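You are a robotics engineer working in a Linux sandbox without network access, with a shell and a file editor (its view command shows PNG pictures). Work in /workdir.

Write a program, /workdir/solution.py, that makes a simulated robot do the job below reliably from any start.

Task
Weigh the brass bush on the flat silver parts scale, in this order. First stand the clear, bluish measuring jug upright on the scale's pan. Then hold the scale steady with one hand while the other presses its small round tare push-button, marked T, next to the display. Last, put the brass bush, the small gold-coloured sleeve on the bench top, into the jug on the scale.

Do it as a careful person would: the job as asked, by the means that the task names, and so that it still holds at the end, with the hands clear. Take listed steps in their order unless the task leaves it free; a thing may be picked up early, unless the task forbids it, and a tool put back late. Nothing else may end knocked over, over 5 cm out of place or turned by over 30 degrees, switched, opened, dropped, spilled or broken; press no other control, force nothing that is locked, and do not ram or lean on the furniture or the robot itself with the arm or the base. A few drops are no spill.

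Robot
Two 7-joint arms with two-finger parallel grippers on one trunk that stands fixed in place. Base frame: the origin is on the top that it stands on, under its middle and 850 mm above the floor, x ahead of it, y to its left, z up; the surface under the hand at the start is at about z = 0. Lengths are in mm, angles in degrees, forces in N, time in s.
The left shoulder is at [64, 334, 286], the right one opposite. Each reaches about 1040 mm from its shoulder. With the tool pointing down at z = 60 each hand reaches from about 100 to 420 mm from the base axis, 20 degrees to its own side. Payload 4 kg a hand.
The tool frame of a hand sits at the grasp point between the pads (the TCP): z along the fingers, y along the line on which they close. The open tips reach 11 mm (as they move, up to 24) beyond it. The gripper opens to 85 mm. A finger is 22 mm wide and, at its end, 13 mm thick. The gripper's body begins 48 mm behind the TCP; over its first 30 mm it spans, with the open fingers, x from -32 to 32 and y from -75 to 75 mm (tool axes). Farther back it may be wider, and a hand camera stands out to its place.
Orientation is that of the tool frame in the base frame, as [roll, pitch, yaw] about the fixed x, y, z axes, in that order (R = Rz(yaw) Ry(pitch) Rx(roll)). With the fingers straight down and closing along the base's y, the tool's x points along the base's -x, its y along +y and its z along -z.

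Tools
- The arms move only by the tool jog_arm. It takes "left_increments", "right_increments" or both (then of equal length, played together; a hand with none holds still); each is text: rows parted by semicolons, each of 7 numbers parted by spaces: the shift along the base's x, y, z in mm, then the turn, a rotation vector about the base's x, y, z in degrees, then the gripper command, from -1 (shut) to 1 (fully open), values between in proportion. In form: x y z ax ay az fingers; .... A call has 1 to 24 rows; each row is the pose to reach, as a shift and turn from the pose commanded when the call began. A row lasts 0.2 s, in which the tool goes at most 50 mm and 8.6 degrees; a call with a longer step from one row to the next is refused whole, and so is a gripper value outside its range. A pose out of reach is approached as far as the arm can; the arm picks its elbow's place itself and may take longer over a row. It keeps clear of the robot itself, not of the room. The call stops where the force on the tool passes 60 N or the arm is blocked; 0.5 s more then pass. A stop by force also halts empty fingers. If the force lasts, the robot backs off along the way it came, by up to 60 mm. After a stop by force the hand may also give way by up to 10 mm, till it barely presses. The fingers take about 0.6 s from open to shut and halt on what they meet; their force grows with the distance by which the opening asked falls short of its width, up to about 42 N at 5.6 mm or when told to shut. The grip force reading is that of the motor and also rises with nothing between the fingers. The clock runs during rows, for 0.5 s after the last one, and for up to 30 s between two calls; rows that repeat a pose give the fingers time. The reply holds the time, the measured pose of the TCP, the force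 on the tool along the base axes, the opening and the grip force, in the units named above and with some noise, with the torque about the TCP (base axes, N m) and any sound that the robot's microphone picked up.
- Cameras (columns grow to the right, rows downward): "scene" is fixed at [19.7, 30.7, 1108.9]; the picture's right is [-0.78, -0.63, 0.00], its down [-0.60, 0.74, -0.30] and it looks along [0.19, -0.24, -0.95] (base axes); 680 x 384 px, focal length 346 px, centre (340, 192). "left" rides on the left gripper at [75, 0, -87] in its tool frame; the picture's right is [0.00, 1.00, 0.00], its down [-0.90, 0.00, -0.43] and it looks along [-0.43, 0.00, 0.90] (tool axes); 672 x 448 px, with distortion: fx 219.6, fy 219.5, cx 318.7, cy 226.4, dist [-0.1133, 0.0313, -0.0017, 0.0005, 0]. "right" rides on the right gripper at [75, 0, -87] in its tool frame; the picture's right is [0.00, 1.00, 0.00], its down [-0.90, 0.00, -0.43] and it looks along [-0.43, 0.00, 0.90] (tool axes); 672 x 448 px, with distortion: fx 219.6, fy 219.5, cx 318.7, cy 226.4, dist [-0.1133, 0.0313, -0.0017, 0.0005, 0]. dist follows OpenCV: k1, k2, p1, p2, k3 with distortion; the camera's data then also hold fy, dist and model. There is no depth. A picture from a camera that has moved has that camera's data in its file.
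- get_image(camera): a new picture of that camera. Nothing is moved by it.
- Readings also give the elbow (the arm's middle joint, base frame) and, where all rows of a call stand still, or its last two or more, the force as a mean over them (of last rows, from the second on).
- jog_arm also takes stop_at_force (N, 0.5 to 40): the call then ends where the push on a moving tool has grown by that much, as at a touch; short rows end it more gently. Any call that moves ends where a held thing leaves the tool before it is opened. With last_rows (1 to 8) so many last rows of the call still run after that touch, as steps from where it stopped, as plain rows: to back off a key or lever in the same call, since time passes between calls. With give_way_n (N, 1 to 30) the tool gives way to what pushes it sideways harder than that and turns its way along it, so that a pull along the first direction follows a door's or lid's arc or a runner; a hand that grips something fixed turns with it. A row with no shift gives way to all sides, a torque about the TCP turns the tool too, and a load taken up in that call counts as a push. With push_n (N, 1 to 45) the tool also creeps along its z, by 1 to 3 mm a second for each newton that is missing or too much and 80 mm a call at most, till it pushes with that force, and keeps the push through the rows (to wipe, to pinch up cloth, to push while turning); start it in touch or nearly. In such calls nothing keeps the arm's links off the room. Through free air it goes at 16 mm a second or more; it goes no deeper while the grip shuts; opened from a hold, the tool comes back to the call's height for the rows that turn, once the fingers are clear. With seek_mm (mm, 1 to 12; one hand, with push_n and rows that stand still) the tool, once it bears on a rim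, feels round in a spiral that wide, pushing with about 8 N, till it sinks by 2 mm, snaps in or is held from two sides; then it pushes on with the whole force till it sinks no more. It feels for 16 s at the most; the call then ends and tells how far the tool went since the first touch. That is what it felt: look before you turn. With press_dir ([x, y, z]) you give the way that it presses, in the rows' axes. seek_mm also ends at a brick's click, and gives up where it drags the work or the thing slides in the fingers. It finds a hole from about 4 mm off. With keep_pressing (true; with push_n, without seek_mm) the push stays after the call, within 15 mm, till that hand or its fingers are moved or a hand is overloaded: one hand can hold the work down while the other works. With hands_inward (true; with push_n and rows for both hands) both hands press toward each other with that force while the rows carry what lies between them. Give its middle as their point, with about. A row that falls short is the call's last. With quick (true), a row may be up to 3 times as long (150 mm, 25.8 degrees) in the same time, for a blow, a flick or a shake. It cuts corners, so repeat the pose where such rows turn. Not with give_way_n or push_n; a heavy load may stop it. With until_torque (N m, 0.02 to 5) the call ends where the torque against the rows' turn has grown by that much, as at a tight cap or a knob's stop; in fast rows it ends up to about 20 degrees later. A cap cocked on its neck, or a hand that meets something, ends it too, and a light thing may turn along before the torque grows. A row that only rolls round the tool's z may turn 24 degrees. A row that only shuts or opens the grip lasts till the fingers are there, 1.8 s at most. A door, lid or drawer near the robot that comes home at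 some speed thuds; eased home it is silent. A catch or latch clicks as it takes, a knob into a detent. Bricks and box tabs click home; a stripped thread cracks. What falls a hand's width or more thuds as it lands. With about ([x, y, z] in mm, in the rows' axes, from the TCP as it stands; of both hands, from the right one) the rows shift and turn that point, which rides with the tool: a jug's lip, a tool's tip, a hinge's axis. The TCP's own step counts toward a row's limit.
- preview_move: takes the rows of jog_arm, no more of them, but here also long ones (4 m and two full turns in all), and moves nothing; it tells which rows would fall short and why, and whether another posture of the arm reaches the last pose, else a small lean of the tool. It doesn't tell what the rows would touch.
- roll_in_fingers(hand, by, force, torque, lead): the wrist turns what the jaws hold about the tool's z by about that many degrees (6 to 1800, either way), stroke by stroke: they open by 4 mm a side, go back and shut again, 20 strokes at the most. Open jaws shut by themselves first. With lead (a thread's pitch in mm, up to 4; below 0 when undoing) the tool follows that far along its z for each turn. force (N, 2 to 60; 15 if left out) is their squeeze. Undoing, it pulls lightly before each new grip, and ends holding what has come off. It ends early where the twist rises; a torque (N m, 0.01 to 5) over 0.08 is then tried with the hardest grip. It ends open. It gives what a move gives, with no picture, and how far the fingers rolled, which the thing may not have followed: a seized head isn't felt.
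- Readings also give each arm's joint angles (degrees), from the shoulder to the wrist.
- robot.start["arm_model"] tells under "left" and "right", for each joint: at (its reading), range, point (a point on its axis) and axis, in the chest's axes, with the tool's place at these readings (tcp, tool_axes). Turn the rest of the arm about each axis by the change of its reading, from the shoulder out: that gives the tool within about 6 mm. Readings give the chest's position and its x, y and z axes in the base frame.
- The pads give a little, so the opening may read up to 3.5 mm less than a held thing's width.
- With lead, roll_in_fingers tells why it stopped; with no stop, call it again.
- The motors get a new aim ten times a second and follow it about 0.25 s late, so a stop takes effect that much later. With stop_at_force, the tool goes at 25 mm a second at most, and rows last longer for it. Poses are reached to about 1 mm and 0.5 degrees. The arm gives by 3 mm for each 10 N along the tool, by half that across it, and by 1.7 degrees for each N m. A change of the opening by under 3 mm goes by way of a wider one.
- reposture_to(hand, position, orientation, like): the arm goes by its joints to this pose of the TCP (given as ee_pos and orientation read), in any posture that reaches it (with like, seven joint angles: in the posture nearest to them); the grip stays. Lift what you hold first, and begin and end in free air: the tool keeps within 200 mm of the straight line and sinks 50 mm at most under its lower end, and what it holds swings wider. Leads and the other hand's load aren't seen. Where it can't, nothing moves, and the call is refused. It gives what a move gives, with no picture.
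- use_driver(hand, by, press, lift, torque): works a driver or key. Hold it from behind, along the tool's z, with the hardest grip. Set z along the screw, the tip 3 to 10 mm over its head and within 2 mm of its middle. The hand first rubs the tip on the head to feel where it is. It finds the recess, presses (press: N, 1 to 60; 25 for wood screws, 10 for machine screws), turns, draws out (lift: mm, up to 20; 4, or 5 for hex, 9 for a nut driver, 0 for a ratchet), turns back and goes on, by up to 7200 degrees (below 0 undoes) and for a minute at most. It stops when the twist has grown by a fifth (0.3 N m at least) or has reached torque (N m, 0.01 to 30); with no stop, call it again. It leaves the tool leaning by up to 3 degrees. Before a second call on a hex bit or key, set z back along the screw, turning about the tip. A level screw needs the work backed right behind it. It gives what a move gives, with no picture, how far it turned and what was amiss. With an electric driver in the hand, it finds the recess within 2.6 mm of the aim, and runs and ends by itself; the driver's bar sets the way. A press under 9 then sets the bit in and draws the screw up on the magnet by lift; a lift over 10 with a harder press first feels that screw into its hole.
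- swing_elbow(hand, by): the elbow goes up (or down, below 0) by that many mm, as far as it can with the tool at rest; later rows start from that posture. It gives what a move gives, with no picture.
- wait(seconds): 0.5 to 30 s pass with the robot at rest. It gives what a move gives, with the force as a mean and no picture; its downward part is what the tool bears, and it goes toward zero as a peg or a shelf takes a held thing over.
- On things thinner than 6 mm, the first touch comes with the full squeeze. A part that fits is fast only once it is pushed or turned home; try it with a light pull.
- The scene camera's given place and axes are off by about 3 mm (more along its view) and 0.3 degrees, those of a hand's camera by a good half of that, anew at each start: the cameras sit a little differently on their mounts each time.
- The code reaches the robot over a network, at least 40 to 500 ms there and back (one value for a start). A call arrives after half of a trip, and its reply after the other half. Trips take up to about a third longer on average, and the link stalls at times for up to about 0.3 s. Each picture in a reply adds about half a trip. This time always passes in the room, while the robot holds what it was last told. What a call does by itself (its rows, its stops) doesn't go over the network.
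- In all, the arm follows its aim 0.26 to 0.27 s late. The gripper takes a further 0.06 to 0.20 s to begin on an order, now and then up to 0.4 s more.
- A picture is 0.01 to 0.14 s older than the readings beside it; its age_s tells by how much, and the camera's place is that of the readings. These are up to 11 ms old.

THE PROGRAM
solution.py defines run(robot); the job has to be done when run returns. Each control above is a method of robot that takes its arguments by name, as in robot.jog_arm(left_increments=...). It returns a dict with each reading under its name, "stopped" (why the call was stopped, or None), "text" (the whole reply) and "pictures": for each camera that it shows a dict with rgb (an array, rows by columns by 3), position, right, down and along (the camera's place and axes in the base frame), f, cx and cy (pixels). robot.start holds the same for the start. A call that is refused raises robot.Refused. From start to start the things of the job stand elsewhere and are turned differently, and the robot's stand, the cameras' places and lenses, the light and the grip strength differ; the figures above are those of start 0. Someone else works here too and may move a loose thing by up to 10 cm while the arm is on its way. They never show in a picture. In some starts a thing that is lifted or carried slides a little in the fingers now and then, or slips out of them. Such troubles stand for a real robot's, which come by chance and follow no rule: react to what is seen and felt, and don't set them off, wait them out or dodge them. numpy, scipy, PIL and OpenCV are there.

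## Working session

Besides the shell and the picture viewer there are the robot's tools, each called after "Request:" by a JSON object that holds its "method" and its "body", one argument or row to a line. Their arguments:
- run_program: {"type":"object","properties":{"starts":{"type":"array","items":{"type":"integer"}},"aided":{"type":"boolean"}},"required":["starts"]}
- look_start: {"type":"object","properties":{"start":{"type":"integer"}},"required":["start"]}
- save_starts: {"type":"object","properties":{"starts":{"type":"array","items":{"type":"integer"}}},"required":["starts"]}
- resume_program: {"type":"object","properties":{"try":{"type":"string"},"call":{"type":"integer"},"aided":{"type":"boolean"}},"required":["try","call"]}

Start 0 reads:
t: 0.0
left_ee_pos: [453.5, -76.7, 375.6]
left_orientation: [-179.9, 0.1, -180.0]
left_contact_force: [-0.1, -0.2, 0.6]
left_wrist_torque: [-0.03, 0.03, 0.0]
left_gripper_width: 85.4
left_grip_force: 0.0
left_joint angles: [46.5, 37.8, 2.1, 39.9, -1.3, 102.3, 134.8]
left_elbow: [239.0, 144.5, 617.1]
right_ee_pos: [371.4, -475.9, 404.5]
right_orientation: [180.0, 0.0, 180.0]
right_contact_force: [-0.4, 0.0, -1.2]
right_wrist_torque: [0.01, -0.03, -0.02]
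right_gripper_width: 85.5
right_grip_force: 0.0
right_joint angles: [-0.4, 3.7, 27.3, 85.1, -1.7, 91.6, -152.4]
right_elbow: [86.7, -337.1, 702.4]
chest position: [-0.2, 0.0, 285.7]
chest axes: [[1.0, -0.0002, 0.0], [0.0002, 1.0, 0.0], [0.0, 0.0, 1.0]]
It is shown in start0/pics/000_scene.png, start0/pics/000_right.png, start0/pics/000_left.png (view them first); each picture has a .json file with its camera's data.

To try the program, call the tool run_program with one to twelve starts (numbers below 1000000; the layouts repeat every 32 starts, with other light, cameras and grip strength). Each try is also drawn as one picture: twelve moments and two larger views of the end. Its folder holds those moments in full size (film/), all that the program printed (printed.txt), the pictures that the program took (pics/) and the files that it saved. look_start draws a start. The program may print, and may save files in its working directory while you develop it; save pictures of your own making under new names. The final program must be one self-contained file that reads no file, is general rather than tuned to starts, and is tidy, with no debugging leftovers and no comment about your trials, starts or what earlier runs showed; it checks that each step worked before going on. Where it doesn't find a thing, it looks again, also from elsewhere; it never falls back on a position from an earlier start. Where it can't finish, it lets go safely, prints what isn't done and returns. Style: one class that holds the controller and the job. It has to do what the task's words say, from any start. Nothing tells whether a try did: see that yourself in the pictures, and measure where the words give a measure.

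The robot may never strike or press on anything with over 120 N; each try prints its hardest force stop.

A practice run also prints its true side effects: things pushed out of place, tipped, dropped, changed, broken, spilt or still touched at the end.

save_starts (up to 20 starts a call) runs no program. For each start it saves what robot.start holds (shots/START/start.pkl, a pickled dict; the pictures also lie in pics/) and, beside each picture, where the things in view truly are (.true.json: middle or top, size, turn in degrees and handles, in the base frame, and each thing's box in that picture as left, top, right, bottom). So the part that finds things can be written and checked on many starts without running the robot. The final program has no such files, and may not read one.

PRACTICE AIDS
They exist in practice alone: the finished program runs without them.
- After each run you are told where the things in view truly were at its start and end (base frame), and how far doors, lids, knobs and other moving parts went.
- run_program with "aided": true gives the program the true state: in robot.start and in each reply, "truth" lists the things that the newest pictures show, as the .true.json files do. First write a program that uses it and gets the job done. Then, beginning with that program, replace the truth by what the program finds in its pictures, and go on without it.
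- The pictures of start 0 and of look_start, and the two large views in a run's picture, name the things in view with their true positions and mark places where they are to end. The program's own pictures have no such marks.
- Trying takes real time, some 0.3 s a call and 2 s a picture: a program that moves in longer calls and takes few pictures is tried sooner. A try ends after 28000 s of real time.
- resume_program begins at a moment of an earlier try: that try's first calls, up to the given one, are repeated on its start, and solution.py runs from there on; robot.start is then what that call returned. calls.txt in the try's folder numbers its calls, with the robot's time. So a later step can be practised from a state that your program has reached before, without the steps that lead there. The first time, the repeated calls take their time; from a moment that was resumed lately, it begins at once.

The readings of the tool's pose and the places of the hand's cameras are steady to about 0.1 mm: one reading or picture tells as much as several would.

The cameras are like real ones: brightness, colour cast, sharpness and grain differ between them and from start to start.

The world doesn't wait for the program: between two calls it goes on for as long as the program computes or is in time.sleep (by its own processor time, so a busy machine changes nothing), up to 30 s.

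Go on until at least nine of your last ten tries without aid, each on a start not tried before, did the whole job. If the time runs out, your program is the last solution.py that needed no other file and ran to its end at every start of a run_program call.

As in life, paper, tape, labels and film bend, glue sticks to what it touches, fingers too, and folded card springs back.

```bash
cd /workdir; ls -laR . | head -50; for f in start0/pics/*.json; do echo $f; cat $f; echo; done; nproc; free -g; python3 -c "import cv2, scipy, numpy, PIL; print(cv2.__version__, scipy.__version__, numpy.__version__, PIL.__version__)"; pip list 2>/dev/null
```

```text
.:
total 16
drwxr-xr-x  4 agent agent 4096 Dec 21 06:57 .
drwxr-xr-x 22 root  root  4096 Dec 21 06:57 ..
drwxr-xr-x  2 agent agent 4096 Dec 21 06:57 pics
drwxr-xr-x  3 agent agent 4096 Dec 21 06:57 start0

./pics:
total 8
drwxr-xr-x 2 agent agent 4096 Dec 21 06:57 .
drwxr-xr-x 4 agent agent 4096 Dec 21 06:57 ..

./start0:
total 12
drwxr-xr-x 3 agent agent 4096 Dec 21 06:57 .
drwxr-xr-x 4 agent agent 4096 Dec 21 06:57 ..
drwxr-xr-x 2 agent agent 4096 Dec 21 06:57 pics

./start0/pics:
total 1156
drwxr-xr-x 2 agent agent   4096 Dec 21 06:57 .
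drwxr-xr-x 3 agent agent   4096 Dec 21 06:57 ..
-rw-r--r-- 1 agent agent    270 Jan  1  1970 000_left.json
-rw-r--r-- 1 agent agent 408487 Jan  1  1970 000_left.png
-rw-r--r-- 1 agent agent    266 Jan  1  1970 000_right.json
-rw-r--r-- 1 agent agent 384115 Jan  1  1970 000_right.png
-rw-r--r-- 1 agent agent    193 Jan  1  1970 000_scene.json
-rw-r--r-- 1 agent agent 367798 Jan  1  1970 000_scene.png
start0/pics/000_left.json
{"position": [377.4, -78.0, 463.3], "right": [-0.001, 1.0, -0.0001], "down": [0.9027, 0.001, 0.4303], "along": [0.4303, 0.0003, -0.9027], "f": 219.6, "cx": 318.7, "cy": 226.4, "fy": 219.5, "dist": [-0.1133, 0.0313, -0.0017, 0.0005, 0], "model": "radial", "age_s": 0.095}
start0/pics/000_right.json
{"position": [296.7, -475.9, 492.2], "right": [-0.0006, 1.0, 0.0015], "down": [0.9029, -0.0, 0.43], "along": [0.43, 0.0016, -0.9029], "f": 219.6, "cx": 318.7, "cy": 226.4, "fy": 219.5, "dist": [-0.1133, 0.0313, -0.0017, 0.0005, 0], "model": "radial", "age_s": 0.106}
start0/pics/000_scene.json
{"position": [19.7, 30.7, 1108.9], "right": [-0.779, -0.627, 0.0], "down": [-0.5972, 0.7421, -0.3044], "along": [0.1908, -0.2371, -0.9525], "f": 346.5, "cx": 340.0, "cy": 192.0, "age_s": 0.111}
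2
               total        used        free      shared  buff/cache   available
Mem:               3           0           3           0           0           3
Swap:              0           0           0
4.12.0 1.16.1 2.3.5 12.3.0
```

View /workdir/start0/pics/000_scene.png

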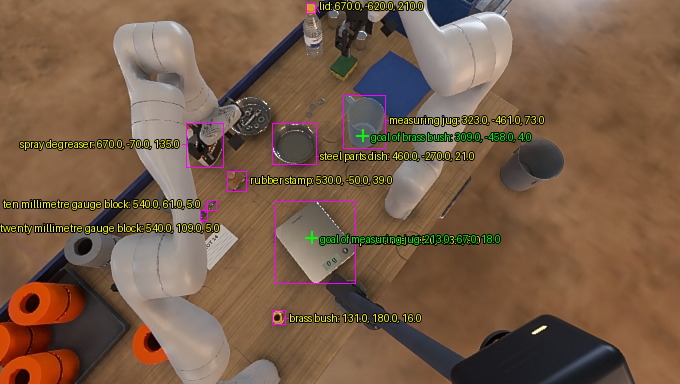

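View /workdir/start0/pics/000_right.png

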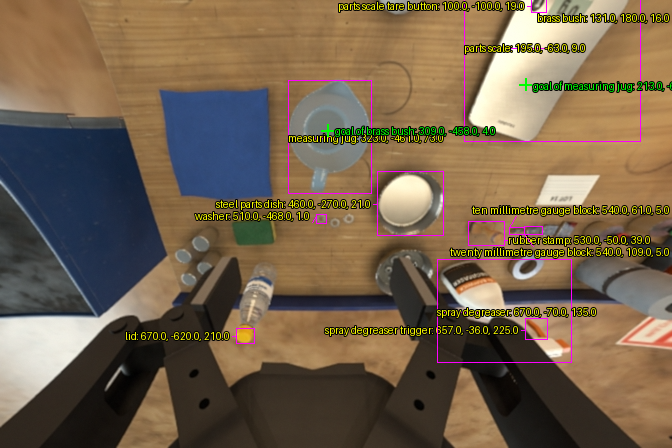

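View /workdir/start0/pics/000_left.png

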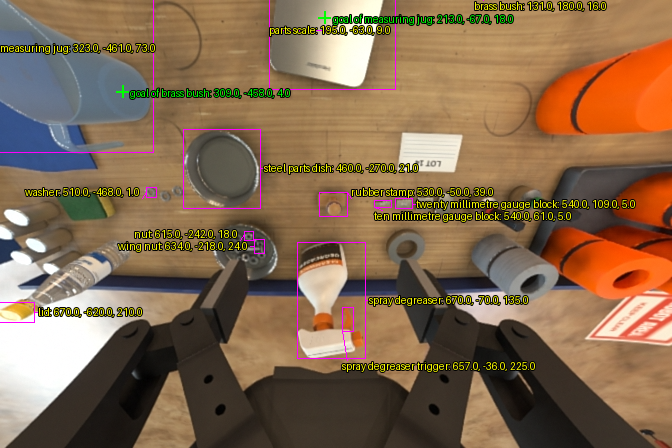

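Request:
{"method": "save_starts", "body": {
  "starts": [0,1,2,3,4,5,6,7,8,9,10,11,12,13,14,15,16,17,18,19]
}}

```text
shots/0: start.pkl, pics/000_scene.true.json, pics/000_right.true.json, pics/000_left.true.json
shots/1: start.pkl, pics/000_scene.true.json, pics/000_right.true.json, pics/000_left.true.json
shots/2: start.pkl, pics/000_scene.true.json, pics/000_right.true.json, pics/000_left.true.json
shots/3: start.pkl, pics/000_scene.true.json, pics/000_right.true.json, pics/000_left.true.json
shots/4: start.pkl, pics/000_scene.true.json, pics/000_right.true.json, pics/000_left.true.json
shots/5: start.pkl, pics/000_scene.true.json, pics/000_right.true.json, pics/000_left.true.json
shots/6: start.pkl, pics/000_scene.true.json, pics/000_right.true.json, pics/000_left.true.json
shots/7: start.pkl, pics/000_scene.true.json, pics/000_right.true.json, pics/000_left.true.json
shots/8: start.pkl, pics/000_scene.true.json, pics/000_right.true.json, pics/000_left.true.json
shots/9: start.pkl, pics/000_scene.true.json, pics/000_right.true.json, pics/000_left.true.json
shots/10: start.pkl, pics/000_scene.true.json, pics/000_right.true.json, pics/000_left.true.json
shots/11: start.pkl, pics/000_scene.true.json, pics/000_right.true.json, pics/000_left.true.json
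shots/12: start.pkl, pics/000_scene.true.json, pics/000_right.true.json, pics/000_left.true.json
shots/13: start.pkl, pics/000_scene.true.json, pics/000_right.true.json, pics/000_left.true.json
shots/14: start.pkl, pics/000_scene.true.json, pics/000_right.true.json, pics/000_left.true.json
shots/15: start.pkl, pics/000_scene.true.json, pics/000_right.true.json, pics/000_left.true.json
shots/16: start.pkl, pics/000_scene.true.json, pics/000_right.true.json, pics/000_left.true.json
shots/17: start.pkl, pics/000_scene.true.json, pics/000_right.true.json, pics/000_left.true.json
shots/18: start.pkl, pics/000_scene.true.json, pics/000_right.true.json, pics/000_left.true.json
shots/19: start.pkl, pics/000_scene.true.json, pics/000_right.true.json, pics/000_left.true.json
```

```bash
cd /workdir; ls -R shots/0; cat shots/0/pics/000_scene.true.json; echo; python3 -c "
import pickle
d=pickle.load(open('shots/0/start.pkl','rb'))
for k,v in d.items():
    if k=='pictures':
        for c,p in v.items(): print(c,{a:(b if a!='rgb' else b.shape) for a,b in p.items()})
    else: print(k,repr(v))
"
```

```text
shots/0:
pics
start.pkl

shots/0/pics:
000_left.json
000_left.png
000_left.true.json
000_right.json
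000_right.png
000_right.true.json
000_scene.json
000_scene.png
000_scene.true.json
{"time_s": 0.0, "things": [{"name": "measuring jug", "centre": [323.0, -461.0, 73.0], "size": [173.0, 120.0, 145.0], "yaw": -11.0, "tilt": 0, "foot_top_z": [0.0, 145.0], "handles": [[402.0, -477.0, 80.0]], "box": [343, 95, 385, 148]}, {"name": "parts scale pan", "top": [213.0, -67.0, 18.0], "size": [146.0, 140.0], "yaw": -101.0}, {"name": "parts scale", "centre": [195.0, -63.0, 9.0], "size": [170.0, 220.0, 18.0], "yaw": -101.0, "tilt": 0, "foot_top_z": [0.0, 18.0], "box": [275, 201, 355, 283]}, {"name": "parts scale tare button", "centre": [100.0, -100.0, 19.0], "handles": [[100.0, -100.0, 21.0]], "moves": "slides", "axis": [0.0, 0.0, -1.0], "now": -0.0, "shut_open": [0.0, 2.0]}, {"name": "brass bush", "centre": [131.0, 180.0, 16.0], "size": [40.0, 40.0, 32.0], "yaw": 55.0, "tilt": 0, "foot_top_z": [0.0, 32.0], "box": [272, 310, 285, 324]}, {"name": "jug", "top": [309.0, -458.0, 4.0], "size": [72.0, 72.0], "yaw": -11.0}, {"name": "spray degreaser trigger", "centre": [657.0, -36.0, 225.0], "handles": [[655.0, -29.0, 220.0]], "moves": "turns", "axis": [-0.94, -0.34, 0.0], "pivot": [659.0, -40.0, 248.0], "now": -0.0, "shut_open": [0.0, 20.0]}, {"name": "spray degreaser", "centre": [670.0, -70.0, 135.0], "size": [111.0, 58.0, 270.0], "yaw": -70.0, "tilt": 0, "foot_top_z": [0.0, 270.0], "box": [186, 123, 223, 167]}, {"name": "rubber stamp", "centre": [530.0, -50.0, 39.0], "size": [62.0, 32.0, 78.0], "yaw": -90.0, "tilt": 0, "foot_top_z": [0.0, 78.0], "handles": [[530.0, -50.0, 61.0]], "box": [227, 171, 246, 191]}, {"name": "lid", "centre": [670.0, -620.0, 210.0], "size": [32.0, 32.0, 13.0], "yaw": -90.0, "tilt": 0, "foot_top_z": [204.0, 217.0], "box": [306, 3, 315, 13]}, {"name": "ten millimetre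 gauge block", "centre": [540.0, 61.0, 5.0], "size": [35.0, 10.0, 9.0], "yaw": -83.0, "tilt": 0, "foot_top_z": [0.0, 9.0], "box": [207, 200, 216, 210]}, {"name": "steel parts dish", "centre": [460.0, -270.0, 21.0], "size": [150.0, 146.0, 42.0], "yaw": -90.0, "tilt": 0, "foot_top_z": [0.0, 42.0], "box": [272, 123, 316, 164]}, {"name": "wing nut", "centre": [634.0, -218.0, 24.0], "size": [38.0, 12.0, 19.0], "yaw": -157.0, "tilt": 0, "foot_top_z": [14.0, 33.0]}, {"name": "twenty millimetre gauge block", "centre": [540.0, 109.0, 5.0], "size": [35.0, 20.0, 9.0], "yaw": -87.0, "tilt": 0, "foot_top_z": [0.0, 9.0], "box": [200, 210, 207, 220]}, {"name": "nut", "centre": [615.0, -242.0, 18.0], "size": [19.0, 16.0, 8.0], "yaw": -121.0, "tilt": 0, "foot_top_z": [14.0, 22.0]}, {"name": "washer", "centre": [510.0, -468.0, 1.0], "size": [24.0, 24.0, 3.0], "yaw": -90.0, "tilt": 0, "foot_top_z": [0.0, 3.0]}]}
stopped None
text 't: 0.0\nleft_ee_pos: [453.5, -76.7, 375.6]\nleft_orientation: [-179.9, 0.1, -180.0]\nleft_contact_force: [-0.1, -0.2, 0.6]\nleft_wrist_torque: [-0.03, 0.03, 0.0]\nleft_gripper_width: 85.4\nleft_grip_force: 0.0\nleft_joint angles: [46.5, 37.8, 2.1, 39.9, -1.3, 102.3, 134.8]\nleft_elbow: [239.0, 144.5, 617.1]\nright_ee_pos: [371.4, -475.9, 404.5]\nright_orientation: [180.0, 0.0, 180.0]\nright_contact_force: [-0.4, 0.0, -1.2]\nright_wrist_torque: [0.01, -0.03, -0.02]\nright_gripper_width: 85.5\nright_grip_force: 0.0\nright_joint angles: [-0.4, 3.7, 27.3, 85.1, -1.7, 91.6, -152.4]\nright_elbow: [86.7, -337.1, 702.4]\nchest position: [-0.2, 0.0, 285.7]\nchest axes: [[1.0, -0.0002, 0.0], [0.0002, 1.0, 0.0], [0.0, 0.0, 1.0]]'
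t 0.0
left_ee_pos [453.5, -76.7, 375.6]
left_orientation [-179.9, 0.1, -180.0]
left_contact_force [-0.1, -0.2, 0.6]
left_wrist_torque [-0.03, 0.03, 0.0]
left_gripper_width 85.4
left_grip_force 0.0
left_joint angles [46.5, 37.8, 2.1, 39.9, -1.3, 102.3, 134.8]
left_elbow [239.0, 144.5, 617.1]
right_ee_pos [371.4, -475.9, 404.5]
right_orientation [180.0, 0.0, 180.0]
right_contact_force [-0.4, 0.0, -1.2]
right_wrist_torque [0.01, -0.03, -0.02]
right_gripper_width 85.5
right_grip_force 0.0
right_joint angles [-0.4, 3.7, 27.3, 85.1, -1.7, 91.6, -152.4]
right_elbow [86.7, -337.1, 702.4]
chest position [-0.2, 0.0, 285.7]
chest axes [[1.0, -0.0002, 0.0], [0.0002, 1.0, 0.0], [0.0, 0.0, 1.0]]
scene {'position': array([  19.7,   30.7, 1108.9]), 'right': array([-0.779, -0.627,  0.   ]), 'down': array([-0.5972,  0.7421, -0.3044]), 'along': array([ 0.1908, -0.2371, -0.9525]), 'f': 346.5, 'cx': 340.0, 'cy': 192.0, 'age_s': 0.111, 'rgb': (384, 680, 3)}
right {'position': array([ 296.7, -475.9,  492.2]), 'right': array([-6.0e-04,  1.0e+00,  1.5e-03]), 'down': array([ 0.9029, -0.    ,  0.43  ]), 'along': array([ 0.43  ,  0.0016, -0.9029]), 'f': 219.6, 'cx': 318.7, 'cy': 226.4, 'fy': 219.5, 'dist': array([-0.1133,  0.0313, -0.0017,  0.0005,  0.    ]), 'model': 'radial', 'age_s': 0.106, 'rgb': (448, 672, 3)}
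left {'position': array([377.4, -78. , 463.3]), 'right': array([-1.e-03,  1.e+00, -1.e-04]), 'down': array([0.9027, 0.001 , 0.4303]), 'along': array([ 4.303e-01,  3.000e-04, -9.027e-01]), 'f': 219.6, 'cx': 318.7, 'cy': 226.4, 'fy': 219.5, 'dist': array([-0.1133,  0.0313, -0.0017,  0.0005,  0.    ]), 'model': 'radial', 'age_s': 0.095, 'rgb': (448, 672, 3)}
arm_model {'left': {'at': [46.53, 37.81, 2.07, 39.87, -1.3, 102.26, 134.83], 'range': [[-175.0, 175.0], [-126.0, 126.0], [-175.0, 175.0], [2.0, 145.0], [-175.0, 175.0], [-117.0, 117.0], [-175.0, 175.0]], 'point': [[60.0, 330.0, -128.3], [63.9, 333.7, 0.0], [157.3, 244.5, 166.2], [241.5, 146.3, 332.3], [380.5, -2.6, 376.7], [453.4, -76.1, 399.3], [453.4, -76.4, 231.9]], 'axis': [[0.0, 0.0, -1.0], [0.7258, 0.6879, 0.0], [0.4218, -0.445, 0.79], [0.7057, 0.7082, 0.0221], [0.6887, -0.6929, 0.2136], [0.7093, 0.7049, -0.0001], [0.0009, -0.001, -1.0]], 'slides': [False, False, False, False, False, False, False], 'tcp': [453.5, -76.6, 89.8], 'tool_axes': [[-1.0, 0.0001, -0.0009], [0.0001, 1.0, -0.001], [0.0009, -0.001, -1.0]]}, 'right': {'at': [-0.42, 3.7, 27.28, 85.11, -1.72, 91.61, -152.41], 'range': [[-175.0, 175.0], [-126.0, 126.0], [-175.0, 175.0], [2.0, 145.0], [-175.0, 175.0], [-117.0, 117.0], [-175.0, 175.0]], 'point': [[60.0, -330.0, -128.3], [60.0, -335.4, 0.0], [73.5, -341.8, 210.0], [90.0, -336.3, 419.7], [277.6, -427.2, 425.4], [371.5, -476.1, 428.3], [371.6, -475.9, 260.9]], 'axis': [[0.0, 0.0, 1.0], [0.0073, 1.0, 0.0], [-0.0645, 0.0005, -0.9979], [0.4638, 0.8854, -0.0296], [-0.8859, 0.4631, -0.0279], [0.4633, 0.8862, 0.0005], [-0.0001, -0.0005, 1.0]], 'slides': [False, False, False, False, False, False, False], 'tcp': [371.6, -475.8, 118.8], 'tool_axes': [[-1.0, 0.0002, -0.0001], [0.0002, 1.0, 0.0005], [0.0001, 0.0005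, -1.0]]}}
```

Request:
{"method": "save_starts", "body": {
  "starts": [20,21,22,23,24,25,26,27,28,29,30,31,32,33,34,35,36,37,38,39]
}}

```text
shots/20: start.pkl, pics/000_scene.true.json, pics/000_right.true.json, pics/000_left.true.json
shots/21: start.pkl, pics/000_scene.true.json, pics/000_right.true.json, pics/000_left.true.json
shots/22: start.pkl, pics/000_scene.true.json, pics/000_right.true.json, pics/000_left.true.json
shots/23: start.pkl, pics/000_scene.true.json, pics/000_right.true.json, pics/000_left.true.json
shots/24: start.pkl, pics/000_scene.true.json, pics/000_right.true.json, pics/000_left.true.json
shots/25: start.pkl, pics/000_scene.true.json, pics/000_right.true.json, pics/000_left.true.json
shots/26: start.pkl, pics/000_scene.true.json, pics/000_right.true.json, pics/000_left.true.json
shots/27: start.pkl, pics/000_scene.true.json, pics/000_right.true.json, pics/000_left.true.json
shots/28: start.pkl, pics/000_scene.true.json, pics/000_right.true.json, pics/000_left.true.json
shots/29: start.pkl, pics/000_scene.true.json, pics/000_right.true.json, pics/000_left.true.json
shots/30: start.pkl, pics/000_scene.true.json, pics/000_right.true.json, pics/000_left.true.json
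shots/31: start.pkl, pics/000_scene.true.json, pics/000_right.true.json, pics/000_left.true.json
shots/32: start.pkl, pics/000_scene.true.json, pics/000_right.true.json, pics/000_left.true.json
shots/33: start.pkl, pics/000_scene.true.json, pics/000_right.true.json, pics/000_left.true.json
shots/34: start.pkl, pics/000_scene.true.json, pics/000_right.true.json, pics/000_left.true.json
shots/35: start.pkl, pics/000_scene.true.json, pics/000_right.true.json, pics/000_left.true.json
shots/36: start.pkl, pics/000_scene.true.json, pics/000_right.true.json, pics/000_left.true.json
shots/37: start.pkl, pics/000_scene.true.json, pics/000_right.true.json, pics/000_left.true.json
shots/38: start.pkl, pics/000_scene.true.json, pics/000_right.true.json, pics/000_left.true.json
shots/39: start.pkl, pics/000_scene.true.json, pics/000_right.true.json, pics/000_left.true.json
```

```bash
cd /workdir; mkdir -p dev; cat > dev/summ.py <<'E'
import json,pickle,glob,numpy as np
for s in range(40):
    d=pickle.load(open(f'shots/{s}/start.pkl','rb'))
    T={}
    for c in ['scene','left','right']:
        for t in json.load(open(f'shots/{s}/pics/000_{c}.true.json'))['things']: T.setdefault(t['name'],t)
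    def f(n):
        t=T.get(n)
        if not t: return 'NONE'
        return f"{[int(v) for v in t.get('centre',t.get('top'))]} {[int(v) for v in t.get('size',[])]} y{t.get('yaw')}"
    print(s,'J',f('measuring jug'),'| S',f('parts scale'),'| B',f('brass bush'),'| T',f('parts scale tare button')[:-9], '| L',[int(v) for v in d['left_ee_pos']],'R',[int(v) for v in d['right_ee_pos']])
E
python3 dev/summ.py
python3 - <<'E'
from PIL import Image
for k in range(0,4):
    im=Image.new('RGB',(680*3,384*3))
    for i in range(9):
        im.paste(Image.open(f'/workdir/shots/{k*9+i}/pics/000_scene.png'),((i%3)*680,(i//3)*384))
    im.save(f'/workdir/dev/sheet{k}.png')
E
```

```text
0 J [323, -461, 73] [173, 120, 145] y-11.0 | S [195, -63, 9] [170, 220, 18] y-101.0 | B [131, 180, 16] [40, 40, 32] y55.0 | T [100, -100, 19] | L [453, -76, 375] R [371, -475, 404]
1 J [254, -61, 73] [173, 120, 145] y111.0 | S [237, -607, 9] [170, 220, 18] y103.0 | B [51, -711, 16] [40, 40, 32] y96.0 | T [309, -534, 19] | L [459, -24, 385] R [367, -508, 422]
2 J [203, -180, 73] [173, 120, 145] y150.0 | S [276, -539, 9] [170, 220, 18] y133.0 | B [45, -637, 16] [40, 40, 32] y-132.0 | T [301, -440, 19] | L [458, -28, 363] R [408, -496, 375]
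3 J [132, 94, 73] [173, 120, 145] y-92.0 | S [189, -118, 9] [170, 220, 18] y93.0 | B [243, -268, 16] [40, 40, 32] y-43.0 | T [272, -59, 19] | L [459, 2, 400] R [307, -217, 398]
4 J [271, 232, 73] [173, 120, 145] y27.0 | S [203, -95, 9] [170, 220, 18] y124.0 | B [177, -293, 16] [40, 40, 32] y134.0 | T [243, -1, 19] | L [359, 111, 425] R [404, -219, 395]
5 J [177, -61, 73] [173, 120, 145] y26.0 | S [249, 135, 9] [170, 220, 18] y-90.0 | B [404, 177, 16] [40, 40, 32] y-88.0 | T [163, 80, 19] | L [424, 340, 402] R [456, -58, 377]
6 J [179, 86, 73] [173, 120, 145] y-132.0 | S [244, 345, 9] [170, 220, 18] y-83.0 | B [75, 593, 16] [40, 40, 32] y-1.0 | T [165, 280, 19] | L [430, 493, 398] R [368, 73, 335]
7 J [257, -280, 73] [173, 120, 145] y-37.0 | S [198, -68, 9] [170, 220, 18] y-95.0 | B [84, 159, 16] [40, 40, 32] y-102.0 | T [108, -116, 19] | L [370, -68, 422] R [301, -452, 420]
8 J [195, -590, 73] [173, 120, 145] y35.0 | S [119, -154, 9] [170, 220, 18] y-92.0 | B [291, -29, 16] [40, 40, 32] y78.0 | T [31, -206, 19] | L [458, -36, 400] R [67, -680, 366]
9 J [234, -311, 73] [173, 120, 145] y8.0 | S [204, -86, 9] [170, 220, 18] y-107.0 | B [134, 267, 16] [40, 40, 32] y-122.0 | T [106, -113, 19] | L [456, -53, 391] R [307, -448, 429]
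10 J [244, -67, 73] [173, 120, 145] y-134.0 | S [249, 135, 9] [170, 220, 18] y-90.0 | B [102, 239, 16] [40, 40, 32] y-175.0 | T [163, 80, 19] | L [410, 356, 361] R [376, 5, 336]
11 J [141, -158, 73] [173, 120, 145] y-76.0 | S [235, 137, 9] [170, 220, 18] y-44.0 | B [172, 358, 16] [40, 40, 32] y123.0 | T [214, 37, 19] | L [294, 234, 431] R [375, -18, 335]
12 J [181, 144, 73] [173, 120, 145] y-68.0 | S [393, 192, 9] [170, 220, 18] y-164.0 | B [545, 71, 16] [40, 40, 32] y28.0 | T [317, 260, 19] | L [340, 423, 438] R [375, 22, 357]
13 J [178, -130, 73] [173, 120, 145] y80.0 | S [235, 86, 9] [170, 220, 18] y-92.0 | B [328, 240, 16] [40, 40, 32] y126.0 | T [147, 35, 19] | L [336, 167, 402] R [358, -114, 366]
14 J [159, 184, 73] [173, 120, 145] y86.0 | S [189, -155, 9] [170, 220, 18] y102.0 | B [328, -364, 16] [40, 40, 32] y-14.0 | T [262, -84, 19] | L [458, 36, 371] R [357, -289, 389]
15 J [358, -352, 73] [173, 120, 145] y-87.0 | S [197, 12, 9] [170, 220, 18] y-78.0 | B [426, 354, 16] [40, 40, 32] y101.0 | T [124, -59, 19] | L [456, 55, 419] R [302, -224, 403]
16 J [120, -588, 73] [173, 120, 145] y72.0 | S [197, -59, 9] [170, 220, 18] y-44.0 | B [164, 294, 16] [40, 40, 32] y20.0 | T [177, -159, 19] | L [458, -36, 360] R [66, -680, 437]
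17 J [224, 258, 73] [173, 120, 145] y-154.0 | S [231, -116, 9] [170, 220, 18] y133.0 | B [0, -230, 16] [40, 40, 32] y-101.0 | T [257, -17, 19] | L [335, 170, 411] R [335, -170, 418]
18 J [286, 261, 73] [173, 120, 145] y45.0 | S [202, -81, 9] [170, 220, 18] y84.0 | B [234, -374, 16] [40, 40, 32] y134.0 | T [294, -36, 19] | L [341, 158, 451] R [399, -227, 392]
19 J [275, 39, 73] [173, 120, 145] y-12.0 | S [301, -183, 9] [170, 220, 18] y83.0 | B [218, -412, 16] [40, 40, 32] y-136.0 | T [393, -138, 19] | L [459, 23, 386] R [389, -491, 375]
20 J [245, -360, 73] [173, 120, 145] y37.0 | S [252, -83, 9] [170, 220, 18] y-105.0 | B [145, 237, 16] [40, 40, 32] y65.0 | T [155, -114, 19] | L [369, -71, 399] R [316, -333, 414]
21 J [245, -274, 73] [173, 120, 145] y137.0 | S [196, -11, 9] [170, 220, 18] y-45.0 | B [225, 305, 16] [40, 40, 32] y179.0 | T [174, -111, 19] | L [369, 70, 442] R [313, -208, 396]
22 J [193, -25, 73] [173, 120, 145] y-132.0 | S [287, -504, 9] [170, 220, 18] y81.0 | B [249, -715, 16] [40, 40, 32] y-91.0 | T [381, -463, 19] | L [452, -80, 336] R [358, -408, 423]
23 J [53, -205, 73] [173, 120, 145] y0.0 | S [236, -9, 9] [170, 220, 18] y-79.0 | B [166, 306, 16] [40, 40, 32] y36.0 | T [162, -79, 19] | L [456, 59, 419] R [356, -290, 395]
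24 J [274, -362, 73] [173, 120, 145] y-166.0 | S [194, 116, 9] [170, 220, 18] y-114.0 | B [331, 375, 16] [40, 40, 32] y129.0 | T [93, 101, 19] | L [350, 137, 403] R [339, -162, 414]
25 J [224, -38, 73] [173, 120, 145] y42.0 | S [179, -570, 9] [170, 220, 18] y89.0 | B [259, -428, 16] [40, 40, 32] y-57.0 | T [266, -516, 19] | L [376, -11, 464] R [376, -501, 398]
26 J [276, 293, 73] [173, 120, 145] y-108.0 | S [260, -99, 9] [170, 220, 18] y127.0 | B [264, -387, 16] [40, 40, 32] y-73.0 | T [295, -3, 19] | L [420, 184, 359] R [339, -162, 453]
27 J [292, 178, 73] [173, 120, 145] y75.0 | S [283, -165, 9] [170, 220, 18] y106.0 | B [200, -483, 16] [40, 40, 32] y-177.0 | T [350, -88, 19] | L [543, -4, 358] R [361, -284, 387]
28 J [243, 66, 73] [173, 120, 145] y-4.0 | S [414, 275, 9] [170, 220, 18] y-179.0 | B [445, 122, 16] [40, 40, 32] y77.0 | T [357, 359, 19] | L [363, 524, 381] R [371, 58, 445]
29 J [299, 103, 73] [173, 120, 145] y109.0 | S [290, -148, 9] [170, 220, 18] y99.0 | B [89, -143, 16] [40, 40, 32] y35.0 | T [366, -80, 19] | L [455, 64, 403] R [356, -290, 364]
30 J [130, -545, 73] [173, 120, 145] y116.0 | S [205, -145, 9] [170, 220, 18] y-76.0 | B [102, 180, 16] [40, 40, 32] y8.0 | T [135, -219, 19] | L [459, -9, 381] R [65, -680, 416]
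31 J [244, 201, 73] [173, 120, 145] y-44.0 | S [217, -121, 9] [170, 220, 18] y78.0 | B [-107, -470, 16] [40, 40, 32] y71.0 | T [312, -85, 19] | L [364, 95, 402] R [341, -158, 441]
32 J [323, -461, 73] [173, 120, 145] y-11.0 | S [195, -63, 9] [170, 220, 18] y-101.0 | B [131, 180, 16] [40, 40, 32] y55.0 | T [100, -100, 19] | L [370, -62, 442] R [358, -514, 381]
33 J [254, -61, 73] [173, 120, 145] y111.0 | S [237, -607, 9] [170, 220, 18] y103.0 | B [51, -711, 16] [40, 40, 32] y96.0 | T [309, -534, 19] | L [374, -39, 446] R [340, -423, 452]
34 J [203, -180, 73] [173, 120, 145] y150.0 | S [276, -539, 9] [170, 220, 18] y133.0 | B [45, -637, 16] [40, 40, 32] y-132.0 | T [301, -440, 19] | L [375, -14, 454] R [415, -472, 380]
35 J [132, 94, 73] [173, 120, 145] y-92.0 | S [189, -118, 9] [170, 220, 18] y93.0 | B [243, -268, 16] [40, 40, 32] y-43.0 | T [272, -59, 19] | L [374, 39, 456] R [295, -232, 424]
36 J [271, 232, 73] [173, 120, 145] y27.0 | S [203, -95, 9] [170, 220, 18] y125.0 | B [177, -293, 16] [40, 40, 32] y134.0 | T [243, -1, 19] | L [357, 115, 359] R [343, -153, 398]
37 J [177, -61, 73] [173, 120, 145] y26.0 | S [249, 135, 9] [170, 220, 18] y-90.0 | B [404, 177, 16] [40, 40, 32] y-88.0 | T [163, 80, 19] | L [307, 216, 436] R [368, -75, 403]
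38 J [179, 86, 73] [173, 120, 145] y-132.0 | S [244, 345, 9] [170, 220, 18] y-83.0 | B [75, 593, 16] [40, 40, 32] y-1.0 | T [165, 280, 19] | L [439, 507, 379] R [372, 56, 454]
39 J [257, -280, 73] [173, 120, 145] y-37.0 | S [198, -68, 9] [170, 220, 18] y-95.0 | B [84, 159, 16] [40, 40, 32] y-102.0 | T [108, -116, 19] | L [457, -47, 366] R [374, -502, 412]
```

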